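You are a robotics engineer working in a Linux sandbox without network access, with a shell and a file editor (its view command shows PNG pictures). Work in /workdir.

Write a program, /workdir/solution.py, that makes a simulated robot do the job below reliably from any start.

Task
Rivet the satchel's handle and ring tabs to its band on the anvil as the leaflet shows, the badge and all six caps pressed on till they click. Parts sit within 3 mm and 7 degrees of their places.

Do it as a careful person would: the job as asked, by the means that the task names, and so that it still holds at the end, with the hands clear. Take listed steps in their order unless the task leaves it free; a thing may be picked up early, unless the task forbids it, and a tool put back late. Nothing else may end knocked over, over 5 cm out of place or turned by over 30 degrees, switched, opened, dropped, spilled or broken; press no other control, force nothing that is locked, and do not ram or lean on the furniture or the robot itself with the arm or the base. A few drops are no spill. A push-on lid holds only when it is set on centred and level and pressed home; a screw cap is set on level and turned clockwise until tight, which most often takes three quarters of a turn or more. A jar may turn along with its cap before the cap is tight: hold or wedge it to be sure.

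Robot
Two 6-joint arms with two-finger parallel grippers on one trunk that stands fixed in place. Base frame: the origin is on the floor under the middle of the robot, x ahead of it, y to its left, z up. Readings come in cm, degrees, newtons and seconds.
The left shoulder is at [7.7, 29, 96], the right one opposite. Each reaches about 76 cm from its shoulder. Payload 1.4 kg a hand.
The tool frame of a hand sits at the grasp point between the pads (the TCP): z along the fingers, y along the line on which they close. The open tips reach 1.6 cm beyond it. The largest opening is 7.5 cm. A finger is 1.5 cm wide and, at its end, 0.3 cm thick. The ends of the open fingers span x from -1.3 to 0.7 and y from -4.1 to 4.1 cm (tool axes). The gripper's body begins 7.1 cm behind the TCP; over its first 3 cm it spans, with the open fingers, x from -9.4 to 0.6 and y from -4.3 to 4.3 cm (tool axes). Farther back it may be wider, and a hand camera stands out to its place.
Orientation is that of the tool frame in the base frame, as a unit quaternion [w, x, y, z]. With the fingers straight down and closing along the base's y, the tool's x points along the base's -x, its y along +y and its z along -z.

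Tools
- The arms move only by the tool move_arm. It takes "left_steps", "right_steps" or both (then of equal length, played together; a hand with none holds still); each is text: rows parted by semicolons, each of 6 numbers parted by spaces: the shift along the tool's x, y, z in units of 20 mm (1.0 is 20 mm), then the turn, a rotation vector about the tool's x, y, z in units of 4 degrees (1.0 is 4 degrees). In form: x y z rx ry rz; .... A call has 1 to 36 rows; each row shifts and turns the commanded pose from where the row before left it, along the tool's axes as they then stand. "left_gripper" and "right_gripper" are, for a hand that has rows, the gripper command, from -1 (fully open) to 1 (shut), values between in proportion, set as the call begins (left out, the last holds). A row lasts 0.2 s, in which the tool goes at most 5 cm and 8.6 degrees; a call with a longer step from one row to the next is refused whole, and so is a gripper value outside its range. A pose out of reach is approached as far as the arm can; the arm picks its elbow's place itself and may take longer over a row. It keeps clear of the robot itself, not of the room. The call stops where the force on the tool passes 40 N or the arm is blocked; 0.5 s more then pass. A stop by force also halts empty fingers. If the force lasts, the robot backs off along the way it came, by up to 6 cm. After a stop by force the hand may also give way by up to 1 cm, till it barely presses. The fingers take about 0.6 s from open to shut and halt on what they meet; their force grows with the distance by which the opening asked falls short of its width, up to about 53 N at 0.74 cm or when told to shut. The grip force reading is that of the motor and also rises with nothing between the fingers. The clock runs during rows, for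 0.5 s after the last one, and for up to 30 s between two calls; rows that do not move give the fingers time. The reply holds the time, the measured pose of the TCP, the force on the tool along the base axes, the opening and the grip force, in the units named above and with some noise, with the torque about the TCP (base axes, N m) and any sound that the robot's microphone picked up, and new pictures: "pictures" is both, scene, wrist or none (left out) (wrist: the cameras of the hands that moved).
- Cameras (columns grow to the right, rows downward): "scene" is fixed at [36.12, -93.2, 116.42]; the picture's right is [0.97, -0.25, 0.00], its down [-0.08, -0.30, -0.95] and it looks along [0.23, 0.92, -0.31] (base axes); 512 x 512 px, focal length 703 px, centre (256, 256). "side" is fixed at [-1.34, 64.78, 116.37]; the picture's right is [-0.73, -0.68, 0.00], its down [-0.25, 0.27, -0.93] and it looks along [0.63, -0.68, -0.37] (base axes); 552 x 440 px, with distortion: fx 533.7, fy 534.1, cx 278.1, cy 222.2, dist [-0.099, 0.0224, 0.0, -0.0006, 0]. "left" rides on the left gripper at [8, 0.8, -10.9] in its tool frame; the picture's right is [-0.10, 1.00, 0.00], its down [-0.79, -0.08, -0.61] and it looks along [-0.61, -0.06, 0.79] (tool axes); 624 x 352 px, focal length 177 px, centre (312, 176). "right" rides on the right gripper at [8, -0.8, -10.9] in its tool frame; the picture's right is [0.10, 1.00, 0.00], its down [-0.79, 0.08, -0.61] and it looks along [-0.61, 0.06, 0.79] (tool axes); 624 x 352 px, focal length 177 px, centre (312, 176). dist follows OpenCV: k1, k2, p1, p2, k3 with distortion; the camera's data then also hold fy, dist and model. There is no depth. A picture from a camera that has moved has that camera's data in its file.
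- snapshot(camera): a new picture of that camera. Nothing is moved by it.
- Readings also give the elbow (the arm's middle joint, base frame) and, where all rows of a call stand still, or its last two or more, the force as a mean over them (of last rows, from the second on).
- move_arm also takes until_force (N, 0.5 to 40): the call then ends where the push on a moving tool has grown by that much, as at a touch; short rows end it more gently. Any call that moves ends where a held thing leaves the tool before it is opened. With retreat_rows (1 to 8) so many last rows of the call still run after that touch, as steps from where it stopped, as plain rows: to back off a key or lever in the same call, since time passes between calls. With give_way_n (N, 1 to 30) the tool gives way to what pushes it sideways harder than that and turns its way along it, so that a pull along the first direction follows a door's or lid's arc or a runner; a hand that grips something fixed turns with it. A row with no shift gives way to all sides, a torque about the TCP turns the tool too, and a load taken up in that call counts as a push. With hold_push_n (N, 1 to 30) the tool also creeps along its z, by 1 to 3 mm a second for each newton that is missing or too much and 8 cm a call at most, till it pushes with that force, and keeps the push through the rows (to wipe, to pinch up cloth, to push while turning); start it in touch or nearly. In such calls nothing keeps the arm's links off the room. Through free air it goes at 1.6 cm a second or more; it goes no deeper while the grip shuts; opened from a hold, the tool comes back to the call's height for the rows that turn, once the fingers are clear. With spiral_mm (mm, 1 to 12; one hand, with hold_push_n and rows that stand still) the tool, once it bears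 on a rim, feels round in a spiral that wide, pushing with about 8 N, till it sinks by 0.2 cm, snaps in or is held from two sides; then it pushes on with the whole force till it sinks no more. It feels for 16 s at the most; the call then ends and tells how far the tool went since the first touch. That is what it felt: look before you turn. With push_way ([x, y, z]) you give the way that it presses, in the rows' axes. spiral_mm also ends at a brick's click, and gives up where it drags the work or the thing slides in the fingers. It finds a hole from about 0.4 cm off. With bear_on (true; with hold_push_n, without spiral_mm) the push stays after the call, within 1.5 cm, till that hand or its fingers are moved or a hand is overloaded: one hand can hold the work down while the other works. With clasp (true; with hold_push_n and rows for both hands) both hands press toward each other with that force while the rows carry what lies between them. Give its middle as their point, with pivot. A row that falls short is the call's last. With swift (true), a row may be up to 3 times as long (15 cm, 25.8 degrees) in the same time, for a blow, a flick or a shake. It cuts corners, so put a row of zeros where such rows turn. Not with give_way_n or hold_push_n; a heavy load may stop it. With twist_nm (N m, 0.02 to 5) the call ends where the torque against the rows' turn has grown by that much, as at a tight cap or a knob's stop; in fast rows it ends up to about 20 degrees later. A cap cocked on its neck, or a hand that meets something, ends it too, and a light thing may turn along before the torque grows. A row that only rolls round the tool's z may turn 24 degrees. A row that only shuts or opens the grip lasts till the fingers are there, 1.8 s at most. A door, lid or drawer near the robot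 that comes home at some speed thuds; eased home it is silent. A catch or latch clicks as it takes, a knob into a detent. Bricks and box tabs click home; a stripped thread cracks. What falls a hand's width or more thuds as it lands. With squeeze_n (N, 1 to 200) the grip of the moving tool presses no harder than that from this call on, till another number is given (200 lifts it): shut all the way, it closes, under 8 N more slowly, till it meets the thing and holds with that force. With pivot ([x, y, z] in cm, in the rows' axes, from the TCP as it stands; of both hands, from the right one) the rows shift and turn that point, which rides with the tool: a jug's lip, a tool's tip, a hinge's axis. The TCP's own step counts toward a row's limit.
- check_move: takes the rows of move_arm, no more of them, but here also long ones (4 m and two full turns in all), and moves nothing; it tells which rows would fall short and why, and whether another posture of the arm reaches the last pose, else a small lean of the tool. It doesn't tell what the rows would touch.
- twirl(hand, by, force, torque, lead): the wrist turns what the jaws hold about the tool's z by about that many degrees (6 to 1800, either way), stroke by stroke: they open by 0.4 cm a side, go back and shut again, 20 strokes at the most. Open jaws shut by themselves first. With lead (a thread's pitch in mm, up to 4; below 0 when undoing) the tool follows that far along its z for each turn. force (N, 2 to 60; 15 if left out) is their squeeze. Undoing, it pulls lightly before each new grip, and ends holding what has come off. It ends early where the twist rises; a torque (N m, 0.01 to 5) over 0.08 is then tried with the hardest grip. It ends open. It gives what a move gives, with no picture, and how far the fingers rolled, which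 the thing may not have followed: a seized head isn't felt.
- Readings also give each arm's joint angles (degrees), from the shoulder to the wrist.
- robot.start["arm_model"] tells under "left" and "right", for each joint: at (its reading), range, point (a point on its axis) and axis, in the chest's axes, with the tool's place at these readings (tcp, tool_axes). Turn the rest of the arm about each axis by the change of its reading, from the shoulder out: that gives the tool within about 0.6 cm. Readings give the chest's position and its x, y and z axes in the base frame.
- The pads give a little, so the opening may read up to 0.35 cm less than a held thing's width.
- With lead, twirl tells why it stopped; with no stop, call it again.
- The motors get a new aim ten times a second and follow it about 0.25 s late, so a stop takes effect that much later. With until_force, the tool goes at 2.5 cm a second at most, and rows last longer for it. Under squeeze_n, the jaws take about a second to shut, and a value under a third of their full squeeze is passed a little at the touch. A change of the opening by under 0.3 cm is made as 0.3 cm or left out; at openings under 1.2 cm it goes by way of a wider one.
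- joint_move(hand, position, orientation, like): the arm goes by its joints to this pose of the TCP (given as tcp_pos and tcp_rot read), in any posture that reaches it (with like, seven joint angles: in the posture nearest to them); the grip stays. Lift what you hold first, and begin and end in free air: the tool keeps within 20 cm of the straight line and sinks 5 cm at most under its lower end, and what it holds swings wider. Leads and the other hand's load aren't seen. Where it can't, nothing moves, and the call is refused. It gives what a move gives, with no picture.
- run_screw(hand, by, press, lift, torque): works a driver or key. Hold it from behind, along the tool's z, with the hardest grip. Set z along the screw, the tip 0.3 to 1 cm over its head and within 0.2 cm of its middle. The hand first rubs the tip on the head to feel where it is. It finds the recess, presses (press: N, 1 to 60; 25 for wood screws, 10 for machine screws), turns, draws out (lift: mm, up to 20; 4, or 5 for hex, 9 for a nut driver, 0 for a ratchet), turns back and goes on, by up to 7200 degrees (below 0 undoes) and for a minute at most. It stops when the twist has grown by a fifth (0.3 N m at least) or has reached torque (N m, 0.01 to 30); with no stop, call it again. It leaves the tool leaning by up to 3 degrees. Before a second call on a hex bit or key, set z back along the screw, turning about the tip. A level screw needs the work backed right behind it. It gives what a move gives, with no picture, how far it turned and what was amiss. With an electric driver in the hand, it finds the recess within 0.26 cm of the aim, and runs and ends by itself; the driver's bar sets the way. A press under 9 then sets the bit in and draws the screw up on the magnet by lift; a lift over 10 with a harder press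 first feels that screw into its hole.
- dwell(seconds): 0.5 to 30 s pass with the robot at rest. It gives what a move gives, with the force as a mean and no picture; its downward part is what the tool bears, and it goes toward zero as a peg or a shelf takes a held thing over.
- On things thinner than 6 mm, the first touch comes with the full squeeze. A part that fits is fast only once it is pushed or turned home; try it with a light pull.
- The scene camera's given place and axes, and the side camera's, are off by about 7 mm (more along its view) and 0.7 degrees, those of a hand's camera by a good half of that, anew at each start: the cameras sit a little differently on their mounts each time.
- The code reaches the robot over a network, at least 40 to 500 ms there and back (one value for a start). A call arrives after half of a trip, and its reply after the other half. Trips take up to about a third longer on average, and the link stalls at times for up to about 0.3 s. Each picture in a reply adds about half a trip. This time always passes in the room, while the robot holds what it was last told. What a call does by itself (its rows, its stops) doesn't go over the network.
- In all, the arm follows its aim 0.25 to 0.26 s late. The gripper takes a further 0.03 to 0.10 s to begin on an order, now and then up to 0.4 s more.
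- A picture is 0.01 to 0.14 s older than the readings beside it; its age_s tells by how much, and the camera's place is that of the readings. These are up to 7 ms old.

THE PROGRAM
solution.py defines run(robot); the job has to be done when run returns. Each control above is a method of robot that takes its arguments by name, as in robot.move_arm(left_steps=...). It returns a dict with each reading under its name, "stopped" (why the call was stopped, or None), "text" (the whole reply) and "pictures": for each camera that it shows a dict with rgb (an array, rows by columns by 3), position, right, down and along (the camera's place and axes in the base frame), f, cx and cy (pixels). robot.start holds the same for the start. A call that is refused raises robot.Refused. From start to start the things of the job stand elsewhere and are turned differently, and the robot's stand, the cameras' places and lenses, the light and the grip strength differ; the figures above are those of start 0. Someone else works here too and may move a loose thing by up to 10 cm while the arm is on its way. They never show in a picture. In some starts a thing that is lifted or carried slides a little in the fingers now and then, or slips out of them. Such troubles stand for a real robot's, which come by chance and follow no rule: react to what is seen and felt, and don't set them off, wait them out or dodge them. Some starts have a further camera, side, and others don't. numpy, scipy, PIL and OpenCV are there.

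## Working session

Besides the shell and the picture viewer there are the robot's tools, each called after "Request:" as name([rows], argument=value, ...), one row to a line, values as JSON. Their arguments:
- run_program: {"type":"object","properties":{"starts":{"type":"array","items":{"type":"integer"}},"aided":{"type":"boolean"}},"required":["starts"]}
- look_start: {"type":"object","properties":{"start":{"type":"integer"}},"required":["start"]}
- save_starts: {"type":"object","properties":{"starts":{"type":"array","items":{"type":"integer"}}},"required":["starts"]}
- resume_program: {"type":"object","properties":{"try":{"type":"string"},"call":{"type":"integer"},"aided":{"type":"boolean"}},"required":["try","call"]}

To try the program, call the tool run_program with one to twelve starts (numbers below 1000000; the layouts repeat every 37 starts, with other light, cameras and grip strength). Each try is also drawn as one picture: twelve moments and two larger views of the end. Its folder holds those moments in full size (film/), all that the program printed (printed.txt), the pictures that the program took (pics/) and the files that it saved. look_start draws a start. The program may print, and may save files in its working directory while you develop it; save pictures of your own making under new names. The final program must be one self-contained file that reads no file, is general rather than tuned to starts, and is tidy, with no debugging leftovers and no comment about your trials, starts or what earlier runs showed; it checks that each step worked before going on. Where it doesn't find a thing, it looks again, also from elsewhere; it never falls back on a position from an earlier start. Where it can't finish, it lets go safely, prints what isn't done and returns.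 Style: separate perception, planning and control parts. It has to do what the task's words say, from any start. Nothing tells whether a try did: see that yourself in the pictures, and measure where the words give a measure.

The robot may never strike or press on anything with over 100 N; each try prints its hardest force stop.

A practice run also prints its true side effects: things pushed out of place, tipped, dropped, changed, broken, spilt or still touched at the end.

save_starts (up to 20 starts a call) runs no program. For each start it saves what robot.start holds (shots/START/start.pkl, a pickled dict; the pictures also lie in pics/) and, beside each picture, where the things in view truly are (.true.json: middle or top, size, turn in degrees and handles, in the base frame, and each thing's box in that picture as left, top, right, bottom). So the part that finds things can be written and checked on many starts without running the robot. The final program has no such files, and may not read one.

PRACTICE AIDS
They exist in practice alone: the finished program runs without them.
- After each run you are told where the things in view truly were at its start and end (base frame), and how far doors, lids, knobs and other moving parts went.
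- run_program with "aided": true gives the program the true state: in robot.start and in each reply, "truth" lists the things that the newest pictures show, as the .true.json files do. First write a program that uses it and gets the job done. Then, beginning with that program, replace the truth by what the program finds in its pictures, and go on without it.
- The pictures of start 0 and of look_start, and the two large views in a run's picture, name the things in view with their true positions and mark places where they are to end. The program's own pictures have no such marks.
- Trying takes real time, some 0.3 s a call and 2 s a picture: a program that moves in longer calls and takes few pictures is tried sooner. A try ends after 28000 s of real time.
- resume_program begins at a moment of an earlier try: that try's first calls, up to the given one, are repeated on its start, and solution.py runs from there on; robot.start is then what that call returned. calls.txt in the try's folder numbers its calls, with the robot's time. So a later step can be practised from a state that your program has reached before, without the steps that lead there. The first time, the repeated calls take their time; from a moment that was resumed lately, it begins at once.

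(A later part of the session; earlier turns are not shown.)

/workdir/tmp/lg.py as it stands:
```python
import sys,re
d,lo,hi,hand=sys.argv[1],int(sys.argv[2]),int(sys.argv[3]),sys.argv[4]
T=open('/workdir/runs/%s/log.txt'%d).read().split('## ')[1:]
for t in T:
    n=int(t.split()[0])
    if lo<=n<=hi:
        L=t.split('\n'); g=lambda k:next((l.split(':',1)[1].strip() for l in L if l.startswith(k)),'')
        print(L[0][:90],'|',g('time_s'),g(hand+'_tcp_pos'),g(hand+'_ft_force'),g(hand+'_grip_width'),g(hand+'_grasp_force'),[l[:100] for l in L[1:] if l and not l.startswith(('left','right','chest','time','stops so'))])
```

```bash
cd /workdir && cat src/60*.py; cat dev/harness.py dev/dbg.py
```

```text
# =============================================================================================
# The job
# =============================================================================================

POST_TIP = POST_LENGTH - DIMPLE_DEPTH  # above the anvil's top

# How far a part sinks unforced when it has found its place, and how much of that proves it.
SINKINGS = {POST: (DIMPLE_DEPTH, 0.11), BADGE: (0.16, 0.07), CAP: (0.4, 0.2)}


class Job:
    """Fills the slots in the leaflet's order, and checks each step before the next."""

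    PATIENCE = 14  # tries and recoveries for one step

    def __init__(self, robot):
        self.hands = Hands(robot)
        self.snaps = 0  # how many had been heard when the last step was done
        self.steps = leaflet_steps()
        self.slots = [slot for step in self.steps for slot in step]
        self.scene = self.planner = None

    # ---- Knowing where the parts are

    def survey(self):
        views = self.hands.tour()
        self.scene = self.hands.scene = read_scene(views)
        self.planner = self.hands.planner = Planner(self.scene, [arm.eye for arm in self.hands.arms.values()])
        for place in self.planner.sweep_places():
            views += self.hands.look_round(self.planner.lookout(place), 2)
        self.scene.hints = []
        take_stock(self.scene, views)
        recalibrate(self.scene, views)
        dump(dict(sc=self.scene, V=views), 'survey.pkl'); stock(self)  #D
        self.search(self.scene.anvil.place)

    def complete(self):
        return (all(self.scene.count(shape) >= count for shape, (count, _) in LARGE_PARTS.items())
                and self.scene.count(*ROUND) >= 2 * len(POST_PLACES))

    def search(self, place):
        """Looks for the missing parts, first round a place and then farther off, until all are found."""
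        places = [place, *sorted(self.planner.sweep_places(), key=lambda other: norm(other - place))]
        views, visited = [], []
        while places and len(visited) < 12 and not self.complete():
            hints = [hint for hint in self.scene.hints if all(norm((hint - spot)[:2]) > 4 for spot in visited)]
            visited.append(hints[0] if hints else places.pop(0))
            views += self.hands.look_round(self.planner.lookout(visited[-1]), 3)
            take_stock(self.scene, views)
        if not self.complete():
            take_stock(self.scene, views + self.hands.tour())
        stock(self)  #D
        self.scene.hints = []
        self.examine_doubtful()

    def examine(self, body):
        """Looks closely at a loose post or cap, to be sure what it is and how it lies."""
        views = self.hands.look_round(apply(body.pose, body.shape.middle), 3, [body])
        self.scene.forget(body)
        if not views:
            return
        score, found = reidentify(body, views, self.scene.standing())
        print('EXAMINED', describe((0, body)), '->', describe((score, found)), TR(self.hands.arm, found))  #D
        if score > 0.5:
            found.examined = True
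            self.scene.loose.append(found)

    def examine_doubtful(self):
        """Examines the fallen posts and caps, and the last found of a kind of which there seem too many."""
        for body in [body for body in self.scene.loose if body.shape in ROUND and tilt_of(body.pose) > 35]:
            if not body.examined:
                self.examine(body)
        for body in self.scene.loose[::-1]:
            if body.shape in ROUND and not body.examined and self.scene.count(body.shape) > len(POST_PLACES):
                self.examine(body)

    # ---- Moving the parts

    def relay(self, body, transfers):
        """Moves a part to another place on the table."""
        transfer = self.hands.first_possible(transfers)
        if transfer is None:
            raise Trouble("no hand gets at a %s" % body.shape.name)
        print('RELAY', plan_text(body, transfer), 'tilt %.0f -> %.0f' % (tilt_of(body.pose), tilt_of(transfer.goal)))  #D
        self.hands.pick(body, transfer)
        self.release_slot(body)
        self.deposit()

    def deposit(self):
        """Sets the held part down at its goal on the table, and sees how it has come to rest."""
        body = self.hands.held
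        self.hands.carry()
        self.hands.set_down()
        if body.shape in ROUND:
            self.examine(body)

    def put_away(self):
        """Lays the held part aside."""
        hands, transfer = self.hands, self.hands.transfer
        hands.check_grip()
        self.release_slot(hands.held)
        options = self.planner.returns(hands.held, transfer.start, [transfer.grasp])
        transfer.goal = transfer.start
        hands.transfer = hands.first_possible(option for option in options if option.eye is transfer.eye) or transfer
        self.deposit()

    def release_slot(self, body):
        """Counts a part as loose."""
        self.scene.forget(body)
        self.scene.loose.append(body)
        for slot in self.slots:
            if slot.part is body:
                slot.part, slot.done = None, False

    def shift(self, body, goals):
        """Stands a fallen part up, or moves an upright one to where it gets to the goals more easily."""
        self.relay(body, self.planner.rightings(body) if tilt_of(body.pose) > 35 else self.planner.stopovers(body, goals))

    def clear_anvil(self):
        for _ in range(6):
            for body in self.planner.in_the_way()[:1]:
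                self.shift(body, [goal for slot in self.slots if slot.shape is body.shape for goal in slot.goals(self.scene)])

    def take_for(self, slot):
        """Takes up the part that suits the slot best, after moving it about if need be."""
        goals = slot.goals(self.scene)
        for attempt in range(5):
            parts = [slot.part] if slot.part else [body for body in self.scene.loose if body.shape is slot.shape]
            upright = [body for body in parts if tilt_of(body.pose) <= 35]
            if not parts:
                self.search(self.scene.anvil.place)
            elif not upright:
                self.shift(parts[0], goals)
            else:
                costs = self.planner.prospects([body.pose for body in upright], goals, grasps_of(slot.shape))
                upright = [upright[k] for k in np.argsort(costs)[:3]]
                options = heapq.merge(*(self.planner.deliveries(body, goals) for body in upright), key=lambda t: t.cost)
                transfer = self.hands.first_possible(options)
                if transfer is None or transfer.cost > (30 if slot.shape is BADGE else 9):
                    stopover = next(self.planner.stopovers(upright[0], goals), None)
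                    if transfer is None or attempt < 2 and stopover and stopover.cost + 4 < transfer.cost:
                        self.shift(upright[0], goals)
                        continue
                body = next(body for body in upright if body.pose is transfer.start)
                print('PLAN', str(slot)[4:25], plan_text(body, transfer))  #D
                self.hands.pick(body, transfer)
                return self.release_slot(body)
        raise Trouble("no %s can be taken up" % slot.shape.name)

    def fit(self, slot):
        """Puts the held part in its slot and lets it go."""
        hands, body, anvil = self.hands, self.hands.held, self.scene.anvil.pose

        def above(height):
            return lambda: shifted(slot.home(self.scene, hands.transfer.goal), height * Z)

        hands.carry(-2.5 * anvil[:3, 1] * (slot.shape in (STRIP, BAND)))
        if slot.shape in SINKINGS:
            depth, enough = SINKINGS[slot.shape]
            hands.insert(above(depth), depth, enough)
            if slot.shape is CAP:
                hands.press_held()
        else:
            hands.thread(above(POST_TIP - slot.height), slot.ends)
            hands.arm.reach(hands.carrying(above({STRIP: 0.6, BAND: 0.4}.get(slot.shape, 0.1))()))
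        hands.let_go()
        self.scene.loose.remove(body)
        self.scene.placed.append(body)
        slot.part = body

    # ---- Checking

    def look_at(self, slots):
        """Near views of the parts of neighbouring slots, or of both ends of a long one."""
        middle = np.mean([slot.along for slot in slots])
        places = [(middle, 3)] if slots[0].shape.radius < 5 else [(-9.6, 2), (9.6, 2)]
        views = [view for along, count in places for view in self.hands.look_round(
            self.scene.on_anvil(along, slots[0].height + 0.5)[:3, 3], count, [slot.part for slot in slots])]
        if not views:
            raise Trouble("%s cannot be looked at" % slots[0])
        return views

    def inspect(self, slots, views):
        """Returns those of the slots whose parts do not sit well."""
        homes = [slot.home(self.scene, slot.part.pose) for slot in slots]
        for slot, home in zip(slots, homes):
            slot.part.pose = home
        askew, lost = [], []
        for slot, home in zip(slots, homes):
            there = measure(slot.part, home, views, self.scene.bodies())
            print(' RESULT', str(slot)[4:25], 'q %.2f' % slot.part.match, twist_between(home, slot.part.pose), TR(self.hands.arm, slot.part), 'call', self.hands.arm.robot.n)  #D
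            if not there:
                lost.append(slot.part)
            elif sits_well(slot.part, home, slot.ends):
                measure_level(slot.part, home, views, self.scene.bodies())
            else:
                askew.append(slot)
        if lost:
            raise Astray(lost, homes[0][:3, 3])
        return askew

    def posts_stand(self, slot, views):
        """Whether all the posts show through the holes of this slot's part."""
        posts = [anchor.part for anchor in slot.anchors]
        for post in posts:
            measure_level(post, post.pose, views, self.scene.bodies())
        print(' POSTS', [gleams(post, views) for post in posts])  #D
        return all(gleams(post, views) for post in posts)

    # ---- The steps

    def try_step(self, slots):
        """Fills the slots, or mends those whose parts do not sit well; marks them if they are done."""
        first = slots[0]
        if first.shape is STRIP:
            self.clear_anvil()
        for slot in slots:
            if slot.part is None:
                self.take_for(slot)
                self.fit(slot)
        views = self.look_at(slots)
        askew = self.inspect(slots, views)
        if first.shape is STRIP and (askew or not self.posts_stand(first, views)):
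            self.relay(first.part, self.planner.returns(first.part, first.part.pose, grasps_of(STRIP)))
            raise Trouble("the strip does not go over the posts")
        if first.proud and self.hands.snaps == self.snaps and not askew:
            self.hands.press_home(first.part)
        if self.hands.snaps > self.snaps if first.proud else not askew:
            first.part.pose = shifted(first.part.pose, -first.proud * Z)
            self.snaps = self.hands.snaps
            for slot in slots:
                slot.done = True
            print('STEP DONE', slots[0], 'call', self.hands.arm.robot.n, 'real %.0f' % (_time.time() - T0))  #D
        else:
            for slot in askew:
                self.take_for(slot)
                self.fit(slot)

    def recover(self, trouble):
        """Frees the hand, finds what has gone astray, and has bare posts checked again."""
        print('TROUBLE', trouble, 'call', self.hands.arm.robot.n)  #D
        self.hands.arm.lift(3)
        if isinstance(trouble, Astray):
            for body in trouble.bodies:
                self.release_slot(body)
                self.scene.forget(body)
        if self.hands.held:
            self.put_away()
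        if not any(slot.shape is STRIP and slot.part for slot in self.slots):
            for slot in self.slots:
                slot.done = False
        if isinstance(trouble, Astray):
            self.search(trouble.place)

    def work(self):
        self.survey()
        trouble, setbacks = None, collections.Counter()
        while not all(slot.done for slot in self.slots):
            step = next(step for step in self.steps if not all(slot.done for slot in step))
            try:
                if trouble:
                    self.recover(trouble)
                else:
                    self.try_step(step)
                trouble = None
            except Trouble as new:
                trouble = new
            setbacks[step[0]] += not step[0].done
            if setbacks[step[0]] > self.PATIENCE:
                raise trouble or Trouble("%s does not stay in its place" % step[0])

    def leave(self):
        """Lets go of what is held and takes the hands away."""
        for _ in range(3):
            with contextlib.suppress(Trouble):
                self.hands.arm.lift(3)
                if self.hands.held:
                    self.put_away()
                return self.hands.park()


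def run(robot):
    robot = Recorder(robot)  #D
    job = Job(robot)
    try:
        job.work()
    except Trouble as trouble:
        print("Stopped: %s." % trouble)
    except Exception: print(_tb.format_exc())  #D
    dump(dict(job=job), 'end.pkl')  #D
    job.leave()
    for slot in job.slots:
        if not slot.done:
            print("Not done: %s." % slot)

# ---- dev harness ----
import pickle as _pk, os as _os, time as _time, traceback as _tb, glob as _glob
np.set_printoptions(precision=2,suppress=True,linewidth=200)
LIMIT=1100
class Recorder:
    def __init__(s, robot, n0=0):
        s.r = robot; s.start = robot.start; s.Refused = robot.Refused; s.n=n0
    def __getattr__(s, name):
        if name.startswith('__'): raise AttributeError(name)
        f = getattr(s.r, name)
        def call(**k):
            s.n+=1
            if s.n==LIMIT: raise RuntimeError('call limit')
            o = f(**k)
            with open('log.txt','a') as g: _b.print('##',s.n,name,{a:b for a,b in k.items() if 'steps' not in a},'\n'+o['text'],file=g)
            for l in o['text'].split('\n'):
                if l.startswith('heard'): print('    HEARD',l,'call',s.n)
            return o
        return call
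def _shapes(): return {k:v for k,v in globals().items() if isinstance(v,Shape) and k.isupper()}
class _P(_pk.Pickler):
    def persistent_id(s,o):
        if isinstance(o,Shape):
            for k,v in _shapes().items():
                if v is o: return ('shape',k)
        if isinstance(o,type) and globals().get(o.__name__) is o and o.__module__==Eye.__module__: return ('class',o.__name__)
        if isinstance(o,Recorder): return ('robot',)
        if isinstance(o,np.ndarray) and o.shape[:2]==(352,624):
            if o.dtype!=np.uint8: return ('none',)
            return ('png',id(o),cv2.imencode('.png',o)[1].tobytes())
        if isinstance(o,np.ndarray) and o.size>300000: return ('none',)
def dump(obj,f): _P(open(f,'wb')).dump(obj)
def load(f,robot=None):
    class U(_pk.Unpickler):
        def persistent_load(s,p):
            if p[0] in('shape','class'): return globals()[p[1]]
            if p[0]=='png': return cv2.imdecode(np.frombuffer(p[2],np.uint8),-1)
            return robot if p[0]=='robot' else None
    return U(open(f,'rb')).load()

def resume(robot,f):
    robot=Recorder(robot); S=load('/workdir/runs/'+f,robot); robot.n=S['n']; return robot,S
def reaching(arm,place,tilt,roll=0): return pointing(place,heading(np.asarray(place)-arm.kinematics.base),tilt)@pose(turn=roll*Z)
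def tips(F,x=0.0,h=0.0): return F@pose((-x,0,-(FINGER_END-h)))
def said(a): return [l for l in a.reply['text'].split('\n') if not l.startswith(('left','right','chest','time','stops so')) or 'reach' in l]
import builtins as _b
def dprint(*a,**k):
    with open('dev.txt','a') as f: _b.print(*a,file=f,**k)

def keep(view,hands):
    VV[:]=[view]; _os.makedirs('v',exist_ok=True)
    dump(dict(v=view,sc=hands.scene,held=hands.held,truth=hands.arm.reply.get('truth')),'v/%04d.pkl'%hands.arm.robot.n)
cv2.setNumThreads(1)
print=dprint; VV=[]
T0=_time.time()
_TN={'post':'rivet post','cap':'rivet cap','strip':'stiffening strip','band':'leather band','handle':'leather handle','ring tab':'ring tab','badge':'oval badge'}
def _truth(a,b,near):
    L=[t for t in a.reply.get('truth',[]) if t['name']==_TN[b.shape.name]]
    return min(L,key=lambda t:norm(np.array(t['centre'])-near)) if L else None
def TR(a,b):
    P=b.pose if b.holder is None else a.fingers@b.pose; t=_truth(a,b,P[:3,3])
    return t and 'T %s y%d t%d'%(t['centre'],t['yaw'],t['tilt'])
def terr(a,b,v):
    P=outer_frame(v,b); m=apply(P,b.shape.middle); t=_truth(a,b,m)
    return t and 'T-est %s t%d/%d'%(np.array(t['centre'])-m,t['tilt'],tilt_of(P))
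def describe(p): return '%s %s t%d %.2f'%(p[1].shape.name,p[1].place.round(1),tilt_of(p[1].pose),p[0])
def plan_text(b,t):
    G=t.start@t.grasp.fingers; E=t.goal@t.grasp.fingers
    return '%s %s->%s %s cost %.1f tilt %.0f->%.0f az %.0f->%.0f at %s'%(b.shape.name,b.place.round(1),t.goal[:3,3].round(1),t.eye.hand,t.cost,angle_between(G[:3,2],-Z),angle_between(E[:3,2],-Z),wrap(heading(G[:3,1])-90),wrap(heading(E[:3,1])-90),t.grasp.point_in_part.round(1))
def stock(job):
    print('STOCK',*['%s(%.1f,%.1f,%.1f%s)'%(b.shape.name,*b.place,' t%d'%tilt_of(b.pose) if tilt_of(b.pose)>5 else '') for b in job.scene.loose])
```

```bash
cd /workdir && ls runs | tail -8 && sed -n 11255,11345p runs/045_start10/log.txt | cut -c1-260
```

```text
043_start8
044_start31
045_start10
045_start13
045_start15
045_start3
045_start6
045_start9
chest position: [0.02, 0.0, 95.99]
chest axes: [[1.0, 0.0, 0.0], [0.0, 1.0, 0.0], [0.0, 0.0, 1.0]]
stops so far: 1, the hardest at 40 N
## 622 move_arm {} 
time_s: 2094.7
left_tcp_pos: [23.92, 41.82, 97.89]
left_tcp_rot: [-0.007, -0.197, 0.98, 0.013]
left_ft_force: [0.2, -0.5, 1.1]
left_ft_torque: [-0.01, 0.01, -0.01]
left_grip_width: 4.97
left_grasp_force: 0.1
left_joint angles: [-30.5, -2.8, 0.0, 107.7, 75.4, 91.7, -7.7]
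left_elbow: [6.59, 30.43, 122.4]
right_tcp_pos: [17.25, -6.94, 77.65]
right_tcp_rot: [-0.267, -0.146, 0.951, -0.047]
right_ft_force: [-0.1, 0.0, 0.4]
right_ft_torque: [0.04, -0.02, -0.02]
right_grip_width: 5.3
right_grasp_force: 0.2
right_joint angles: [49.4, 46.8, 0.0, 102.5, 58.5, 74.5, 28.1]
right_elbow: [19.82, -13.8, 114.1]
right hand out of reach, approached as far as the arm can: row 6 (row 6: the arm would meet the robot's body; short by 0.4 cm and 0.0 degrees)
right joints allow a turn about the tool's z of: [30.0, 0.0]
chest position: [0.02, 0.0, 95.99]
chest axes: [[1.0, 0.0, 0.0], [0.0, 1.0, 0.0], [0.0, 0.0, 1.0]]
stops so far: 1, the hardest at 40 N
## 623 check_move {} 
right hand would fall short: row 1, 2, 3, 4, 13, 14 (row 1: the arm would meet the robot's body; short by 1.9 cm and 0.0 degrees; another posture of the arm reaches the last pose)
## 624 check_move {} 
right hand would fall short: row 1, 2, 3, 4, 8, 14 (row 1: the arm would meet the robot's body; short by 1.9 cm and 0.0 degrees; another posture of the arm reaches the last pose)
## 625 check_move {} 
right hand would fall short: row 1, 2, 3, 4, 5 (row 1: the arm would meet the robot's body; short by 1.9 cm and 0.0 degrees; another posture of the arm reaches the last pose)
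## 626 check_move {} 
right hand would fall short: row 1, 2, 3, 4, 5, 6 (row 1: the arm would meet the robot's body; short by 1.9 cm and 0.0 degrees; another posture of the arm reaches the last pose)
## 627 check_move {} 
right hand would fall short: row 1, 2, 3, 4, 6, 8, 13, 14 (row 1: the arm would meet the robot's body; short by 1.9 cm and 0.0 degrees; another posture of the arm reaches the last pose)
## 628 check_move {} 
right hand would fall short: row 1, 2, 3, 4, 6, 8 (row 1: the arm would meet the robot's body; short by 1.9 cm and 0.0 degrees; another posture of the arm reaches the last pose)
## 629 check_move {} 
right hand would fall short: row 1, 2, 3, 4 (row 1: the arm would meet the robot's body; short by 1.9 cm and 0.0 degrees; another posture of the arm reaches the last pose)
## 630 check_move {} 
right hand would fall short: row 1, 2, 3, 4, 8 (row 1: the arm would meet the robot's body; short by 1.9 cm and 0.0 degrees; another posture of the arm reaches the last pose)
## 631 check_move {} 
right hand would fall short: row 1, 2, 3, 4, 5, 6, 7 (row 1: the arm would meet the robot's body; short by 1.9 cm and 0.0 degrees; another posture of the arm reaches the last pose)
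## 632 check_move {} 
right hand would fall short: row 1, 2, 3, 4, 5, 6 (row 1: the arm would meet the robot's body; short by 1.9 cm and 0.0 degrees; another posture of the arm reaches the last pose)
## 633 check_move {} 
right hand would fall short: row 1, 2, 3, 4, 6, 7 (row 1: the arm would meet the robot's body; short by 1.9 cm and 0.0 degrees; another posture of the arm reaches the last pose)
## 634 check_move {} 
right hand would fall short: row 1, 2, 3, 4, 5, 6 (row 1: the arm would meet the robot's body; short by 1.9 cm and 0.0 degrees; another posture of the arm reaches the last pose)
## 635 check_move {} 
right hand would fall short: row 1, 2, 3, 4, 5, 6 (row 1: the arm would meet the robot's body; short by 1.9 cm and 0.0 degrees; another posture of the arm reaches the last pose)
## 636 check_move {} 
right hand would fall short: row 1, 2, 3, 4, 6, 7, 8, 10 (row 1: the arm would meet the robot's body; short by 1.9 cm and 0.0 degrees; another posture of the arm reaches the last pose)
## 637 move_arm {} 
time_s: 2099.1
left_tcp_pos: [23.91, 41.82, 97.89]
left_tcp_rot: [-0.007, -0.197, 0.98, 0.013]
left_ft_force: [0.9, -0.1, 0.1]
left_ft_torque: [0.0, -0.01, 0.03]
left_grip_width: 4.97
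left_grasp_force: 0.0
left_joint angles: [-30.5, -2.8, 0.0, 107.7, 75.4, 91.7, -7.7]
left_elbow: [6.59, 30.43, 122.4]
right_tcp_pos: [17.25, -6.94, 77.65]
right_tcp_rot: [-0.267, -0.146, 0.951, -0.047]
right_ft_force: [0.8, 0.9, 0.0]
right_ft_torque: [-0.01, 0.01, 0.02]
right_grip_width: 5.3
right_grasp_force: 0.0
right_joint angles: [49.4, 46.8, 0.0, 102.5, 58.5, 74.5, 28.1]
right_elbow: [19.82, -13.8, 114.1]
right hand out of reach, approached as far as the arm can: row 1 (row 1: the arm would meet the robot's body; short by 1.9 cm and 0.0 degrees)
right joints allow a turn about the tool's z of: [30.0, 0.0]
chest position: [0.02, 0.0, 95.99]
chest axes: [[1.0, 0.0, 0.0], [0.0, 1.0, 0.0], [0.0, 0.0, 1.0]]
stops so far: 1, the hardest at 40 N
## 638 move_arm {} 
time_s: 2100.0
left_tcp_pos: [23.91, 41.82, 97.89]
left_tcp_rot: [-0.007, -0.197, 0.98, 0.013]
left_ft_force: [-0.1, 0.3, 0.7]
left_ft_torque: [0.01, -0.01, 0.01]
left_grip_width: 4.97
left_grasp_force: 0.2
left_joint angles: [-30.5, -2.8, 0.0, 107.7, 75.5, 91.7, -7.7]
left_elbow: [6.59, 30.43, 122.4]
right_tcp_pos: [17.25, -6.94, 77.66]
right_tcp_rot: [-0.267, -0.146, 0.951, -0.047]
right_ft_force: [-0.4, -0.1, 0.1]
right_ft_torque: [0.03, -0.02, 0.03]
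```

```bash
cd /workdir && grep -n "TROUBLE\|PLAN\|RELAY\|STOCK\|EXAMINED\|TRAVEL\|refused\|LOST" runs/045_start10/dev.txt | cut -c1-330 | tail -50
```

```text
722:  refused right right hand would fall short: row 1, 2, 3, 4 (row 1: the arm would meet the robot's body; short by 1.8 cm and 0.0 degrees; another posture of the arm r
723:  refused right right hand would fall short: row 1, 2, 3, 4 (row 1: the arm would meet the robot's body; short by 1.8 cm and 0.0 degrees; another posture of the arm r
724:  refused right right hand would fall short: row 1, 2, 3, 4 (row 1: the arm would meet the robot's body; short by 1.8 cm and 0.0 degrees; another posture of the arm r
725:  refused right right hand would fall short: row 1, 2, 3, 4 (row 1: the arm would meet the robot's body; short by 1.8 cm and 0.0 degrees; another posture of the arm r
726:  refused right right hand would fall short: row 1, 2, 3, 4, 5, 6 (row 1: the arm would meet the robot's body; short by 1.8 cm and 0.0 degrees; another posture of the
727:  refused right right hand would fall short: row 1, 2, 3, 4 (row 1: the arm would meet the robot's body; short by 1.8 cm and 0.0 degrees; another posture of the arm r
728:  refused right right hand would fall short: row 1, 2, 3, 4, 5 (row 1: the arm would meet the robot's body; short by 1.8 cm and 0.0 degrees; another posture of the ar
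729:  refused right right hand would fall short: row 1, 2, 3, 4 (row 1: the arm would meet the robot's body; short by 1.8 cm and 0.0 degrees; another posture of the arm r
730:  refused right right hand would fall short: row 1, 2, 3, 4 (row 1: the arm would meet the robot's body; short by 1.8 cm and 0.0 degrees; another posture of the arm r
731:  refused right right hand would fall short: row 1, 2, 3, 4 (row 1: the arm would meet the robot's body; short by 1.8 cm and 0.0 degrees; another posture of the arm r
732:  refused right right hand would fall short: row 1, 2, 3, 4 (row 1: the arm would meet the robot's body; short by 1.8 cm and 0.0 degrees; another posture of the arm r
733:  refused right right hand would fall short: row 1, 2, 3, 4 (row 1: the arm would meet the robot's body; short by 1.8 cm and 0.0 degrees; another posture of the arm r
734:  refused right right hand would fall short: row 1, 2, 3, 4 (row 1: the arm would meet the robot's body; short by 1.8 cm and 0.0 degrees; another posture of the arm r
735:  refused right right hand would fall short: row 1, 2, 3, 4, 5 (row 1: the arm would meet the robot's body; short by 1.8 cm and 0.0 degrees; another posture of the ar
736:  refused right right hand would fall short: row 1, 2, 3, 4 (row 1: the arm would meet the robot's body; short by 1.8 cm and 0.0 degrees; another posture of the arm r
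737:  refused right right hand would fall short: row 1, 2, 3, 4, 5 (row 1: the arm would meet the robot's body; short by 1.8 cm and 0.0 degrees; another posture of the ar
738:  refused right right hand would fall short: row 1, 2, 3, 4 (row 1: the arm would meet the robot's body; short by 1.8 cm and 0.0 degrees; another posture of the arm r
739:  refused right right hand would fall short: row 1, 2, 3, 4 (row 1: the arm would meet the robot's body; short by 1.8 cm and 0.0 degrees; another posture of the arm r
740:  refused right right hand would fall short: row 1, 2, 3, 4 (row 1: the arm would meet the robot's body; short by 1.8 cm and 0.0 degrees; another posture of the arm r
741:  refused right right hand would fall short: row 1, 2, 3, 4 (row 1: the arm would meet the robot's body; short by 1.8 cm and 0.0 degrees; another posture of the arm r
742:  refused right right hand would fall short: row 1, 2, 3, 4 (row 1: the arm would meet the robot's body; short by 1.8 cm and 0.0 degrees; another posture of the arm r
743:  refused right right hand would fall short: row 1, 2, 3, 4 (row 1: the arm would meet the robot's body; short by 1.8 cm and 0.0 degrees; another posture of the arm r
744:  refused right right hand would fall short: row 1, 2, 3, 4 (row 1: the arm would meet the robot's body; short by 1.8 cm and 0.0 degrees; another posture of the arm r
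745:  refused right right hand would fall short: row 1, 2, 3, 4 (row 1: the arm would meet the robot's body; short by 1.8 cm and 0.0 degrees; another posture of the arm r
746:  refused right right hand would fall short: row 1, 2, 3, 4 (row 1: the arm would meet the robot's body; short by 1.8 cm and 0.0 degrees; another posture of the arm r
747:  refused right right hand would fall short: row 1, 2, 3, 4 (row 1: the arm would meet the robot's body; short by 1.8 cm and 0.0 degrees; another posture of the arm r
748:  refused right right hand would fall short: row 1, 2, 3, 4 (row 1: the arm would meet the robot's body; short by 1.8 cm and 0.0 degrees; another posture of the arm r
749:  refused right right hand would fall short: row 1, 2, 3, 4 (row 1: the arm would meet the robot's body; short by 1.8 cm and 0.0 degrees; another posture of the arm r
750:  refused right right hand would fall short: row 1, 2, 3, 4 (row 1: the arm would meet the robot's body; short by 1.8 cm and 0.0 degrees; another posture of the arm r
751:  refused right right hand would fall short: row 1, 2, 3, 4, 5 (row 1: the arm would meet the robot's body; short by 1.8 cm and 0.0 degrees; another posture of the ar
752:  refused right right hand would fall short: row 1, 2, 3, 4 (row 1: the arm would meet the robot's body; short by 1.8 cm and 0.0 degrees; another posture of the arm r
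753:  refused right right hand would fall short: row 1, 2, 3, 4 (row 1: the arm would meet the robot's body; short by 1.8 cm and 0.0 degrees; another posture of the arm r
754:  refused right right hand would fall short: row 1, 2, 3, 4 (row 1: the arm would meet the robot's body; short by 1.8 cm and 0.0 degrees; another posture of the arm r
755:  refused right right hand would fall short: row 1, 2, 3, 4 (row 1: the arm would meet the robot's body; short by 1.8 cm and 0.0 degrees; another posture of the arm r
756:  refused right right hand would fall short: row 1, 2, 3, 4, 5, 6 (row 1: the arm would meet the robot's body; short by 1.8 cm and 0.0 degrees; another posture of the
757:  refused right right hand would fall short: row 1, 2, 3, 4 (row 1: the arm would meet the robot's body; short by 1.8 cm and 0.0 degrees; another posture of the arm r
758:  refused right right hand would fall short: row 1, 2, 3, 4, 5 (row 1: the arm would meet the robot's body; short by 1.8 cm and 0.0 degrees; another posture of the ar
759:  refused right right hand would fall short: row 1, 2, 3, 4 (row 1: the arm would meet the robot's body; short by 1.8 cm and 0.0 degrees; another posture of the arm r
760:  refused right right hand would fall short: row 1, 2, 3, 4 (row 1: the arm would meet the robot's body; short by 1.8 cm and 0.0 degrees; another posture of the arm r
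761:  refused right right hand would fall short: row 1, 2, 3, 4 (row 1: the arm would meet the robot's body; short by 1.8 cm and 0.0 degrees; another posture of the arm r
762:  refused right right hand would fall short: row 1, 2, 3, 4 (row 1: the arm would meet the robot's body; short by 1.8 cm and 0.0 degrees; another posture of the arm r
763:  refused right right hand would fall short: row 1, 2, 3, 4 (row 1: the arm would meet the robot's body; short by 1.8 cm and 0.0 degrees; another posture of the arm r
764:  refused right right hand would fall short: row 1, 2, 3, 4 (row 1: the arm would meet the robot's body; short by 1.8 cm and 0.0 degrees; another posture of the arm r
765:  refused right right hand would fall short: row 1, 2, 3, 4 (row 1: the arm would meet the robot's body; short by 1.8 cm and 0.0 degrees; another posture of the arm r
766:  refused right right hand would fall short: row 1, 2, 3, 4 (row 1: the arm would meet the robot's body; short by 1.8 cm and 0.0 degrees; another posture of the arm r
767:  refused right right hand would fall short: row 1, 2, 3, 4 (row 1: the arm would meet the robot's body; short by 1.8 cm and 0.0 degrees; another posture of the arm r
768:  refused right right hand would fall short: row 1, 2, 3, 4 (row 1: the arm would meet the robot's body; short by 1.8 cm and 0.0 degrees; another posture of the arm r
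799:TRAVEL ["right hand out of reach, approached as far as the arm can: row 1 (row 1: the arm would meet the robot's body; short by 1.9 cm and 0.0 degrees)"]
800:TRAVEL ["right hand out of reach, approached as far as the arm can: row 1 (row 1: the arm would meet the robot's body; short by 1.7 cm and 0.0 degrees)"]
801:TRAVEL ["right hand out of reach, approached as far as the arm can: row 1 (row 1: the arm would meet the robot's body; short by 1.7 cm and 0.0 degrees)"]
```

```bash
cd /workdir && grep -n "TROUBLE\|PLAN\|RELAY\|STOCK\|EXAMINED\|TRAVEL\|LOST\|STEP" runs/045_start10/dev.txt | cut -c1-330 | tail -40; python3 tmp/lg.py 045_start10 612 623 right; cat dev/off.py
```

```text
11:STOCK band(40.3,16.4,76.0) strip(40.7,23.1,76.0) handle(57.0,-2.0,74.0) badge(35.8,-13.1,75.4) ring tab(33.6,-6.1,74.0) ring tab(34.1,0.8,74.0) cap(48.5,-15.2,73.9) cap(26.6,-31.0,74.0) cap(36.3,-30.2,75.2) post(24.7,-28.0,74.0) cap(52.3,-18.4,73.9) cap(50.7,-22.1,74.0) post(26.5,-35.5,74.0) post(49.1,-5.2,74.0) cap(60.8,-21.
13:STOCK band(40.3,16.4,76.0) strip(40.7,23.1,76.0) handle(57.0,-2.0,74.0) badge(35.8,-13.1,75.4) ring tab(33.6,-6.1,74.0) ring tab(34.1,0.8,74.0) cap(48.5,-15.2,73.9) cap(26.6,-31.0,74.0) cap(36.3,-30.2,75.2) post(24.7,-28.0,74.0) cap(52.3,-18.4,73.9) cap(50.7,-22.1,74.0) post(26.5,-35.5,74.0) post(49.1,-5.2,74.0) cap(60.8,-21.
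14:PLAN post at 12.1 cm from  post [ 55.6 -24.1  74. ]->[42.6  6.1 76.4] right cost 0.3 tilt 20->20 az -15->30 at [ 0.3 -0.1  1. ]
18:TROUBLE a post is not where it should be call 61
22:STOCK band(40.3,16.4,76.0) strip(40.7,23.1,76.0) handle(57.0,-2.0,74.0) badge(35.8,-13.1,75.4) ring tab(33.6,-6.1,74.0) ring tab(34.1,0.8,74.0) cap(48.5,-15.2,73.9) cap(26.6,-31.0,74.0) cap(36.3,-30.2,75.2) post(24.7,-28.0,74.0) cap(52.3,-18.4,73.9) cap(50.7,-22.1,74.0) post(26.5,-35.5,74.0) post(49.1,-5.2,74.0) cap(60.8,-21.
23:PLAN post at 12.1 cm from  post [ 48.5 -26.8  74. ]->[42.6  6.1 76.4] right cost 0.3 tilt 20->20 az -45->30 at [ 0.2 -0.2  1. ]
40:PLAN post at 9.6 cm from t post [49.1 -5.2 74. ]->[42.6  3.6 76.4] right cost 0.2 tilt 20->20 az 60->15 at [0.2 0.3 1. ]
58:PLAN post at 7.5 cm from t post [ 57.1 -15.1  74. ]->[42.6  1.5 76.4] right cost 0.4 tilt 25->25 az 15->-15 at [0.3 0.1 1. ]
76:STEP DONE the post at 12.1 cm from the anvil's middle call 151 real 424
77:PLAN post at -12.1 cm from post [ 26.5 -35.5  74. ]->[ 42.5 -18.1  76.4] right cost 0.4 tilt 10->10 az -0->90 at [0.1 0.  0.8]
91:PLAN post at -9.6 cm from  post [ 24.7 -28.   74. ]->[ 42.5 -15.6  76.4] right cost 0.6 tilt 15->15 az 0->90 at [0.  0.  0.9]
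105:PLAN post at -7.5 cm from  post [40.5 -2.7 74.8]->[ 42.5 -13.5  76.4] left cost 3.3 tilt 45->45 az 0->-15 at [0.2 0.  1.2]
126:STEP DONE the post at -12.1 cm from the anvil's middle call 220 real 554
127:PLAN strip at 0.0 cm from  strip [40.7 23.1 76. ]->[42.6 -6.  76.6] left cost 1.0 tilt 20->20 az -4->-90 at [-0.7  0.  -0.2]
160:  gleam 0.37  gleam 0.45  gleam 0.42  gleam 0.47  gleam 0.44  gleam 0.43  gleam 0.55  gleam 0.51  gleam 0.51  gleam 0.51  gleam 0.48  gleam 0.51  gleam 0.47STEP DONE the strip at 0.0 cm from the anvil's middle call 257 real 647
161:PLAN band at 0.0 cm from t band [40.3 16.4 76. ]->[42.6 -6.  76.8] left cost 0.4 tilt 20->20 az -4->-90 at [-0.7  0.  -0.2]
178:STEP DONE the band at 0.0 cm from the anvil's middle call 285 real 731
179:PLAN badge at 0.0 cm from  badge [ 35.8 -13.1  75.4]->[42.6 -6.  77.2] right cost 2.4 tilt 5->5 az 98->90 at [0.3 0.  0.1]
195:PLAN badge at 0.0 cm from  badge [42.2 -6.2 77.8]->[42.6 -6.  77.2] left cost 6.3 tilt 35->40 az -69->-90 at [-0.3  0.   0.5]
198:TROUBLE a badge is not where it should be call 313
204:STOCK handle(57.0,-2.0,74.0) ring tab(33.6,-6.1,74.0) ring tab(34.1,0.8,74.0) cap(48.5,-15.3,73.9) cap(26.6,-31.0,74.0) cap(36.3,-30.2,75.2) cap(52.3,-18.4,73.9) cap(50.6,-22.2,74.0) cap(60.8,-21.7,74.0) badge(46.3,39.1,74.0)
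205:PLAN badge at 0.0 cm from  badge [46.3 39.1 74. ]->[42.6 -6.  77.2] left cost 5.2 tilt 25->25 az 75->-90 at [0.3 0.  0.4]
208:TROUBLE a badge is not where it should be call 330
232:STOCK handle(57.0,-2.0,74.0) ring tab(33.6,-6.1,74.0) ring tab(34.1,0.8,74.0) cap(48.5,-15.3,73.9) cap(26.6,-31.0,74.0) cap(36.3,-30.2,75.2) cap(52.3,-18.4,73.9) cap(50.6,-22.2,74.0) cap(60.8,-21.7,74.0)
256:STOCK handle(57.0,-2.0,74.0) ring tab(33.6,-6.1,74.0) ring tab(34.1,0.8,74.0) cap(48.5,-15.3,73.9) cap(26.6,-31.0,74.0) cap(36.3,-30.2,75.2) cap(52.3,-18.4,73.9) cap(50.6,-22.2,74.0) cap(60.8,-21.7,74.0)
280:STOCK handle(57.0,-2.0,74.0) ring tab(33.6,-6.1,74.0) ring tab(34.1,0.8,74.0) cap(48.5,-15.3,73.9) cap(26.6,-31.0,74.0) cap(36.3,-30.2,75.2) cap(52.3,-18.4,73.9) cap(50.6,-22.2,74.0) cap(60.8,-21.7,74.0)
284:STOCK handle(57.0,-2.0,74.0) ring tab(33.6,-6.1,74.0) ring tab(34.1,0.8,74.0) cap(48.5,-15.3,73.9) cap(26.6,-31.0,74.0) cap(36.3,-30.2,75.2) cap(52.3,-18.4,73.9) cap(50.6,-22.2,74.0) cap(60.8,-21.7,74.0) badge(17.3,-6.2,74.0)
285:RELAY badge [17.3 -6.2 74. ]->[ 26.5 -12.   74.3] right cost 13.6 tilt 30->30 az 0->-45 at [0.  0.  0.3] tilt 0 -> 0
291:TROUBLE a badge is not where it should be call 621
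306:TRAVEL ["right hand out of reach, approached as far as the arm can: row 1 (row 1: the arm would meet the robot's body; short by 1.9 cm and 0.0 degrees)"]
307:TROUBLE the right arm was stopped on its way call 637
427:TRAVEL ["right hand out of reach, approached as far as the arm can: row 1 (row 1: the arm would meet the robot's body; short by 1.6 cm and 0.0 degrees)"]
428:TROUBLE the right arm was stopped on its way call 758
548:TRAVEL ["right hand out of reach, approached as far as the arm can: row 1 (row 1: the arm would meet the robot's body; short by 1.8 cm and 0.0 degrees)"]
549:TROUBLE the right arm was stopped on its way call 879
669:TRAVEL ["right hand out of reach, approached as far as the arm can: row 1 (row 1: the arm would meet the robot's body; short by 1.8 cm and 0.0 degrees)"]
670:TROUBLE the right arm was stopped on its way call 1000
799:TRAVEL ["right hand out of reach, approached as far as the arm can: row 1 (row 1: the arm would meet the robot's body; short by 1.9 cm and 0.0 degrees)"]
800:TRAVEL ["right hand out of reach, approached as far as the arm can: row 1 (row 1: the arm would meet the robot's body; short by 1.7 cm and 0.0 degrees)"]
801:TRAVEL ["right hand out of reach, approached as far as the arm can: row 1 (row 1: the arm would meet the robot's body; short by 1.7 cm and 0.0 degrees)"]
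612 move_arm {}  | 2071.9 [24.23, -41.77, 97.56] [0.2, 0.3, 0.2] 7.48 0.1 []
613 check_move {}  |      ['every row is in reach']
614 move_arm {'right_gripper': -0.41866666666666674, 'pictures': 'wrist'}  | 2078.2 [18.54, -6.52, 78.47] [0.7, 0.4, 0.7] 5.48 0.1 []
615 move_arm {}  | 2080.1 [17.16, -6.75, 77.97] [0.6, -0.5, -0.9] 5.48 0.0 []
616 move_arm {'pictures': 'wrist'}  | 2081.7 [17.27, -6.86, 77.16] [-0.4, 0.0, 0.1] 5.48 0.1 []
617 move_arm {}  | 2083.4 [17.24, -6.92, 76.36] [-0.5, -0.3, 0.3] 5.48 0.0 []
618 move_arm {}  | 2084.9 [17.24, -6.92, 75.94] [-0.3, -1.2, -0.2] 5.48 0.2 []
619 move_arm {}  | 2086.3 [17.32, -6.83, 75.82] [-0.7, -1.0, 0.0] 5.48 0.1 []
620 move_arm {'squeeze_n': 30, 'right_gripper': 1.0, 'pictures': 'wrist'}  | 2090.6 [17.26, -6.86, 75.7] [0.2, -1.0, 0.0] 0.0 15.0 []
621 move_arm {'squeeze_n': 200, 'right_gripper': -0.41866666666666674}  | 2092.8 [17.28, -6.87, 75.7] [-0.8, 0.3, 1.0] 5.3 0.0 []
622 move_arm {}  | 2094.7 [17.25, -6.94, 77.65] [-0.1, 0.0, 0.4] 5.3 0.2 []
623 check_move {}  |      []
import sys; sys.path.insert(0,'/workdir/dev')
from util import *
for f in sorted(glob.glob('/workdir/src/*.py')): exec(compile(open(f).read(),f,'exec'))
def getviews(run):
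    L=loadlog(run); st=L[0][2]; eyes={h:Eye(h,st) for h in('left','right')}
    V=[View(eyes[h],o) for n,k,o in L[1:] for h in o.get('pictures',{}) if h in eyes]
    return L,eyes,V
def truth(k):
    T={}
    for f in glob.glob('/workdir/shots/%d/pics/*.true.json'%(k%37)):
        for t in json.load(open(f))['things']: T[(t['name'],tuple(t['centre']))]=t
    return list(T.values())
def rect(v,T,ea,eb,res,ch=None):
    A,B=np.meshgrid(np.arange(ea[0],ea[1],res)+res/2,np.arange(eb[1],eb[0],-res)-res/2)
    uv=v.project(apply(T,np.dstack([A,B,0*A])))
    return sample(v.raw if ch is None else channel(v.raw/v.white,ch),uv,cv2.INTER_CUBIC),sample(v.clear,uv,cv2.INTER_NEAREST)
S9=[0,1,2,3,4,5,8,14,17,22,28,35]
def draw(v,bodies,s=3,box=None,blockers=(),found=True,reach=2):
    im=zoom(v.raw,s).copy(); U=[]
    for b in bodies:
        for look,P,uv,n in outline_samples(v,b,blockers):
            U.append(uv)
            for p in uv: cv2.circle(im,tuple(((p+.5)*s-.5).round().astype(int)),0 if s<6 else 1,(255,0,0),-1)
    if box is not None:
        if np.isscalar(box):
            c=np.vstack(U).mean(0) if U else v.project(outer_frame(v,bodies[0])[:3,3]); c=np.clip(c,box,[624-box,352-box]); box=(c[0]-box,c[1]-box,c[0]+box,c[1]+box)
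        x0,y0,x1,y1=[int(a)*s for a in box]; im=im[y0:y1,x0:x1]
    return im
def calib(V):
    eyes=list({v.eye:0 for v in V})
    marks,S=calibrate_on_spots(V); A=Body(ANVIL,Plan(V,.25,(22,-36),(72,42)).search(*PATTERNS[ANVIL])[0][1],(1,1,.0,0,0,2))
    for r in (4,3): adjust([trace(v,A,r) for v in V],[A],tolerance=r/2)
    for r in (3,2,1.5,1.5):
        T=[trace(v,A,r,noise=1) for v in V]; adjust(S+T,[A]+marks,V,eyes,tolerance=r/3)
    return A,marks,S,T
def facing(v,o,ext,res,ch=None):
    d=unit(o-v.camera[:3,3]); a=unit(np.cross(d,Z)); b=np.cross(a,d)
    return rect(v,frame(o,a,b,-d),(-ext,ext),(-ext,ext),res,ch)[0]
def nearest(V,p,k):
    return sorted([v for v in V if v.shows(p+np.array([[1,1,0],[-1,-1,0],[1,-1,1],[-1,1,1]])*.7).all()],key=lambda v:-v.scale(p))[:k]
def loadC(k):
    C=pickle.load(open('/workdir/tmp/C.pkl','rb'))[k]; L,eyes,V=getviews('/workdir/runs/010_start%d'%k)
    for h in eyes: eyes[h].errors=C['errors'][h]; eyes[h].grip=C['grip'][h]
    for v,s in zip(V,C['slack']): v.slack=s; v.update()
    return eyes,V,Body(ANVIL,C['anvil'],(1,1,0,0,0,2))
def tr(k,name): return [t for t in truth(k) if name in t['name']]
def blend(V,F,ea,eb,res,power=6,top=None):
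    A,B=np.meshgrid(np.arange(ea[0],ea[1],res)+res/2,np.arange(eb[1],eb[0],-res)-res/2); P=apply(F,np.dstack([A,B,0*A])); tot=wt=0
    for v in V:
        uv=v.project(P); d=v.camera[:3,3]-P; w=sample(cv2.erode(v.clear,np.ones((5,5))),uv,cv2.INTER_NEAREST)*(v.scale(P)/10*np.clip(unit(d)@F[:3,2],0,1))**power*(((P-v.camera[:3,3])@v.camera[:3,2])>2)
        tot=tot+w[...,None]*sample(v.raw,uv,cv2.INTER_CUBIC)/v.white; wt=wt+w
    return tot/np.maximum(wt,1e-12)[...,None]
def ticks(im,ea,eb,res):
    im=np.ascontiguousarray(im)
    for a in range(int(np.ceil(ea[0])),int(ea[1])+1):
        x=int((a-ea[0])/res); cv2.line(im,(x,0),(x,6 if a%5 else 14),(255,255,0))
    for b in range(int(np.ceil(eb[0])),int(eb[1])+1):
        y=int((eb[1]-b)/res); cv2.line(im,(0,y),(6 if b else 14,y),(255,255,0))
    return im
SHAPES={s.name:s for s in (ANVIL,STRIP,BAND,RACK,HANDLE,TAB,BADGE,STAND,POST,CAP,BLOCK)}
def loadB(k):
    eyes,V,A=loadC(k); C=pickle.load(open('/workdir/tmp/C.pkl','rb'))[k]
    return eyes,V,[Body(SHAPES[n],p,s) for n,p,s in C['bodies']]
def infront(v,b,sc=5): return b.shape.radius>5 or (v.shows(b.place) and v.scale(b.place)>sc and (b.place-v.camera[:3,3])@v.camera[:3,2]>3)
exec(open('/workdir/dev/harness.py').read())
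print=_b.print
exec(open('/workdir/dev/dbg.py').read())
print=_b.print
```

```bash
cd /workdir && ls runs/045_start10 | head -20; sed -n 179,200p runs/045_start10/dev.txt | cut -c1-260; python3 tmp/lg.py 045_start10 293 306 right; cat tmp/kick.py
```

```text
calls.txt
dev.txt
end.pkl
film
film.png
log.txt
pics
printed.txt
solution.py
survey.pkl
v
PLAN badge at 0.0 cm from  badge [ 35.8 -13.1  75.4]->[42.6 -6.  77.2] right cost 2.4 tilt 5->5 az 98->90 at [0.3 0.  0.1]
 seen [ 0.01 -0.04 -0.   -0.   -0.   -0.2 ] [0.96] None
  belies 28 0.96
 at grasp err [ 0.01 -0.11  0.   -0.07  0.02 -0.15] [-0.31 -0.33  0.22]
 shut w 1.68 of 1.76 []
  in hand [ 0.01  0.11 -0.   -0.    0.   -0.03] w 1.68 None
  belies 24 0.96
  in hand [1.0] [-0.    0.   -0.    0.    0.23 -0.01] w 1.68 None
  in hand [1.0] [-0.    0.   -0.    0.    0.18 -0.  ] w 1.68 None
  in hand [1.0] [-0.    0.   -0.    0.    0.16 -0.  ] w 1.68 None
   dab [-0.06 -0.03 -0.09] seen [-0.04  0.01 -0.03  0.03  0.08 -0.01] h 77.40 [ 0.6 -0.2  3.7]
   levelled [ 0.01 -0.04  0.05] None
  in hand [1.0] [ 0.   -0.    0.   -0.    0.13 -0.02] w 1.68 None
   dab [ 0.06  0.03 -0.13] seen [ 0.07  0.03 -0.12 -0.35 -0.12 -0.05] h 77.34 [0.2 0.8 3.8]
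  DABS badge right 1
 RESULT badge at 0.0 cm from  q 0.43 [-0.18 -0.02  0.62  7.48 22.15 19.33] None call 310
PLAN badge at 0.0 cm from  badge [42.2 -6.2 77.8]->[42.6 -6.  77.2] left cost 6.3 tilt 35->40 az -69->-90 at [-0.3  0.   0.5]
 seen [-1.06 -1.03  0.    0.    0.    3.17] [0.24, 0.35, 0.29, 0.33] None
  belies 17 0.35
TROUBLE a badge is not where it should be call 313
  cand badge 1.4 []
  cand badge 0 [(array([ 16., -21.]), 0.87), (array([66., 44.]), 0.72), (array([68., 47.]), 0.68)]
293 move_arm {'squeeze_n': 30, 'right_gripper': 1.0, 'pictures': 'wrist'}  | 905.0 [35.87, -13.11, 76.86] [-0.4, 0.0, -0.3] 1.68 28.4 []
294 move_arm {}  | 907.8 [35.77, -13.2, 79.11] [-0.3, -0.2, -1.3] 1.68 28.5 []
295 move_arm {'pictures': 'wrist'}  | 911.1 [42.73, -6.11, 81.9] [-0.1, 0.1, 0.7] 1.68 27.8 []
296 move_arm {}  | 913.5 [42.24, -6.2, 80.27] [-0.1, 0.2, 0.4] 1.68 27.6 []
297 move_arm {}  | 914.8 [42.11, -6.18, 79.87] [-0.4, -0.5, 1.3] 1.68 28.1 []
298 move_arm {'pictures': 'wrist'}  | 916.1 [42.13, -6.21, 79.61] [0.3, -0.3, 0.3] 1.68 28.1 []
299 move_arm {}  | 918.0 [42.17, -6.27, 79.21] [0.5, 0.0, 0.2] 1.68 27.9 []
300 move_arm {'pictures': 'wrist'}  | 921.3 [42.16, -6.22, 78.88] [0.2, 0.0, 4.1] 1.68 28.1 []
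301 move_arm {'pictures': 'wrist'}  | 925.7 [42.63, -5.85, 78.76] [0.2, 0.2, 4.4] 1.68 28.3 []
302 move_arm {'right_gripper': 0.31199999999999994}  | 927.9 [42.71, -5.89, 78.79] [1.0, 0.2, 0.6] 2.58 0.0 []
303 move_arm {}  | 928.7 [42.42, -5.86, 78.88] [-0.9, 0.1, -0.9] 2.58 0.0 ['stopped in row 1 (right hand): the force on the tool passed its limit at 40 N (the readings are from']
304 check_move {}  |      ['every row is in reach']
305 move_arm {}  | 930.3 [42.42, -5.87, 82.56] [0.2, -0.3, -0.3] 2.58 0.1 []
306 move_arm {'right_gripper': -0.33333333333333326, 'pictures': 'wrist'}  | 935.6 [46.41, -6.05, 81.31] [-0.3, -0.2, 0.4] 4.98 0.0 []
import glob,sys,re
for d in sorted(sum([glob.glob('/workdir/runs/%s_start*'%r) for r in sys.argv[1:]],[])):
    T=open(d+'/log.txt').read().split('## ')[1:]
    for i,t in enumerate(T):
        if 'passed its lim' in t or 'blocked' in t:
            L=t.split('\n'); print(d[-11:],L[0][:70],'|',[l[:230] for l in L if 'stopped' in l or 'heard' in l or 'stops so' in l])
```

```bash
cd /workdir && python3 tmp/kick.py 030 031 032 033 034 035 036 037 038 039 040 041 042 043 044 045 2>/dev/null | cut -c1-330; ls runs | tr '\n' ' '
```

```text
003_start8 004_start0 005_start0 006_start0 006_start5 007_start0 008_start5 009_start0 009_start1 009_start14 009_start17 009_start2 009_start22 009_start28 009_start3 009_start35 009_start4 009_start5 009_start8 010_start2 010_start22 010_start4 011_start4 012_start4 013_start4 014_start4 015_start4 016_start4 017_start4 018_start4 019_start4 020_start4 021_start4 022_start4 023_start4 024_start4 025_start4 026_start4 027_start4 028_start4 029_start4 030_start4 031_start4 032_start4 033_start4 034_start3 034_start4 034_start5 035_start4 036_start3 036_start4 036_start5 037_start0 037_start25 037_start3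 037_start4 037_start5 037_start6 037_start8 037_start9 038_start3 038_start9 039_start3 039_start9 040_start0 040_start1 040_start13 040_start16 040_start2 040_start25 040_start3 040_start31 040_start4 040_start5 040_start8 040_start9 041_start0 041_start1 042_start0 042_start1 042_start16 042_start2 042_start21 042_start25 042_start3 042_start31 042_start4 042_start5 042_start8 042_start9 043_start0 043_start21 043_start8 044_start31 045_start10 045_start13 045_start15 045_start3 045_start6 045_start9 
```

```bash
cd /workdir && cat tmp/z1.py; ls runs/045_start10/v | tr '\n' ' ' | cut -c1-1200; ls runs/045_start10/pics | tail -5; cat runs/045_start10/printed.txt | tail
```

```text
exec(open('/workdir/dev/off.py').read())
# zoom on a place on the anvil: RUN along half n...
ims=[]; al=float(sys.argv[2]); h=int(sys.argv[3])
for n in map(int,sys.argv[4:]):
    S=load('/workdir/runs/%s/v/%04d.pkl'%(sys.argv[1],n)); v=S['v']; sc=S['sc']
    c=np.clip(v.project(sc.on_anvil(al,.6)[:3,3]),h,[624-h,352-h]); s=max(1,300//(2*h))
    ims.append(label(draw(v,[],s=s,box=(c[0]-h,c[1]-h,c[0]+h,c[1]+h)),n))
out(tile(ims,4))
0024.pkl 0027.pkl 0029.pkl 0031.pkl 0033.pkl 0035.pkl 0037.pkl 0039.pkl 0041.pkl 0043.pkl 0046.pkl 0048.pkl 0050.pkl 0052.pkl 0055.pkl 0058.pkl 0061.pkl 0064.pkl 0066.pkl 0068.pkl 0070.pkl 0072.pkl 0075.pkl 0078.pkl 0080.pkl 0084.pkl 0086.pkl 0089.pkl 0100.pkl 0102.pkl 0110.pkl 0112.pkl 0115.pkl 0127.pkl 0129.pkl 0132.pkl 0134.pkl 0137.pkl 0146.pkl 0148.pkl 0151.pkl 0154.pkl 0156.pkl 0159.pkl 0161.pkl 0164.pkl 0172.pkl 0174.pkl 0177.pkl 0179.pkl 0182.pkl 0190.pkl 0192.pkl 0198.pkl 0200.pkl 0203.pkl 0215.pkl 0218.pkl 0220.pkl 0223.pkl 0225.pkl 0231.pkl 0233.pkl 0236.pkl 0238.pkl 0239.pkl 0240.pkl 0241.pkl 0242.pkl 0243.pkl 0244.pkl 0250.pkl 0253.pkl 0255.pkl 0257.pkl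 0260.pkl 0262.pkl 0265.pkl 0267.pkl 0270.pkl 0272.pkl 0273.pkl 0278.pkl 0281.pkl 0283.pkl 0285.pkl 0288.pkl 0290.pkl 0293.pkl 0295.pkl 0298.pkl 0300.pkl 0301.pkl 0306.pkl 0308.pkl 0310.pkl 0313.pkl 0316.pkl 0318.pkl 0320.pkl 0323.pkl 0325.pkl 0327.pkl 0330.pkl 0334.pkl 0336.pkl 0339.pkl 0341.pkl 0343.pkl 0345.pkl 0347.pkl 0349.pkl 0351.pkl 0353.pkl 0356.pkl 0358.pkl 0360.pkl 0362.pkl 0365.pkl 0367.pkl 0369.pkl 0371.pkl 0373.pkl 0375.pkl 0377.pkl 0380.pkl 0383.pkl 0385.pkl 0387.pkl 0389.pkl 0392.pkl 0394.pkl 0397.pkl 039
676_right.png
678_right.json
678_right.png
682_right.json
682_right.png
```

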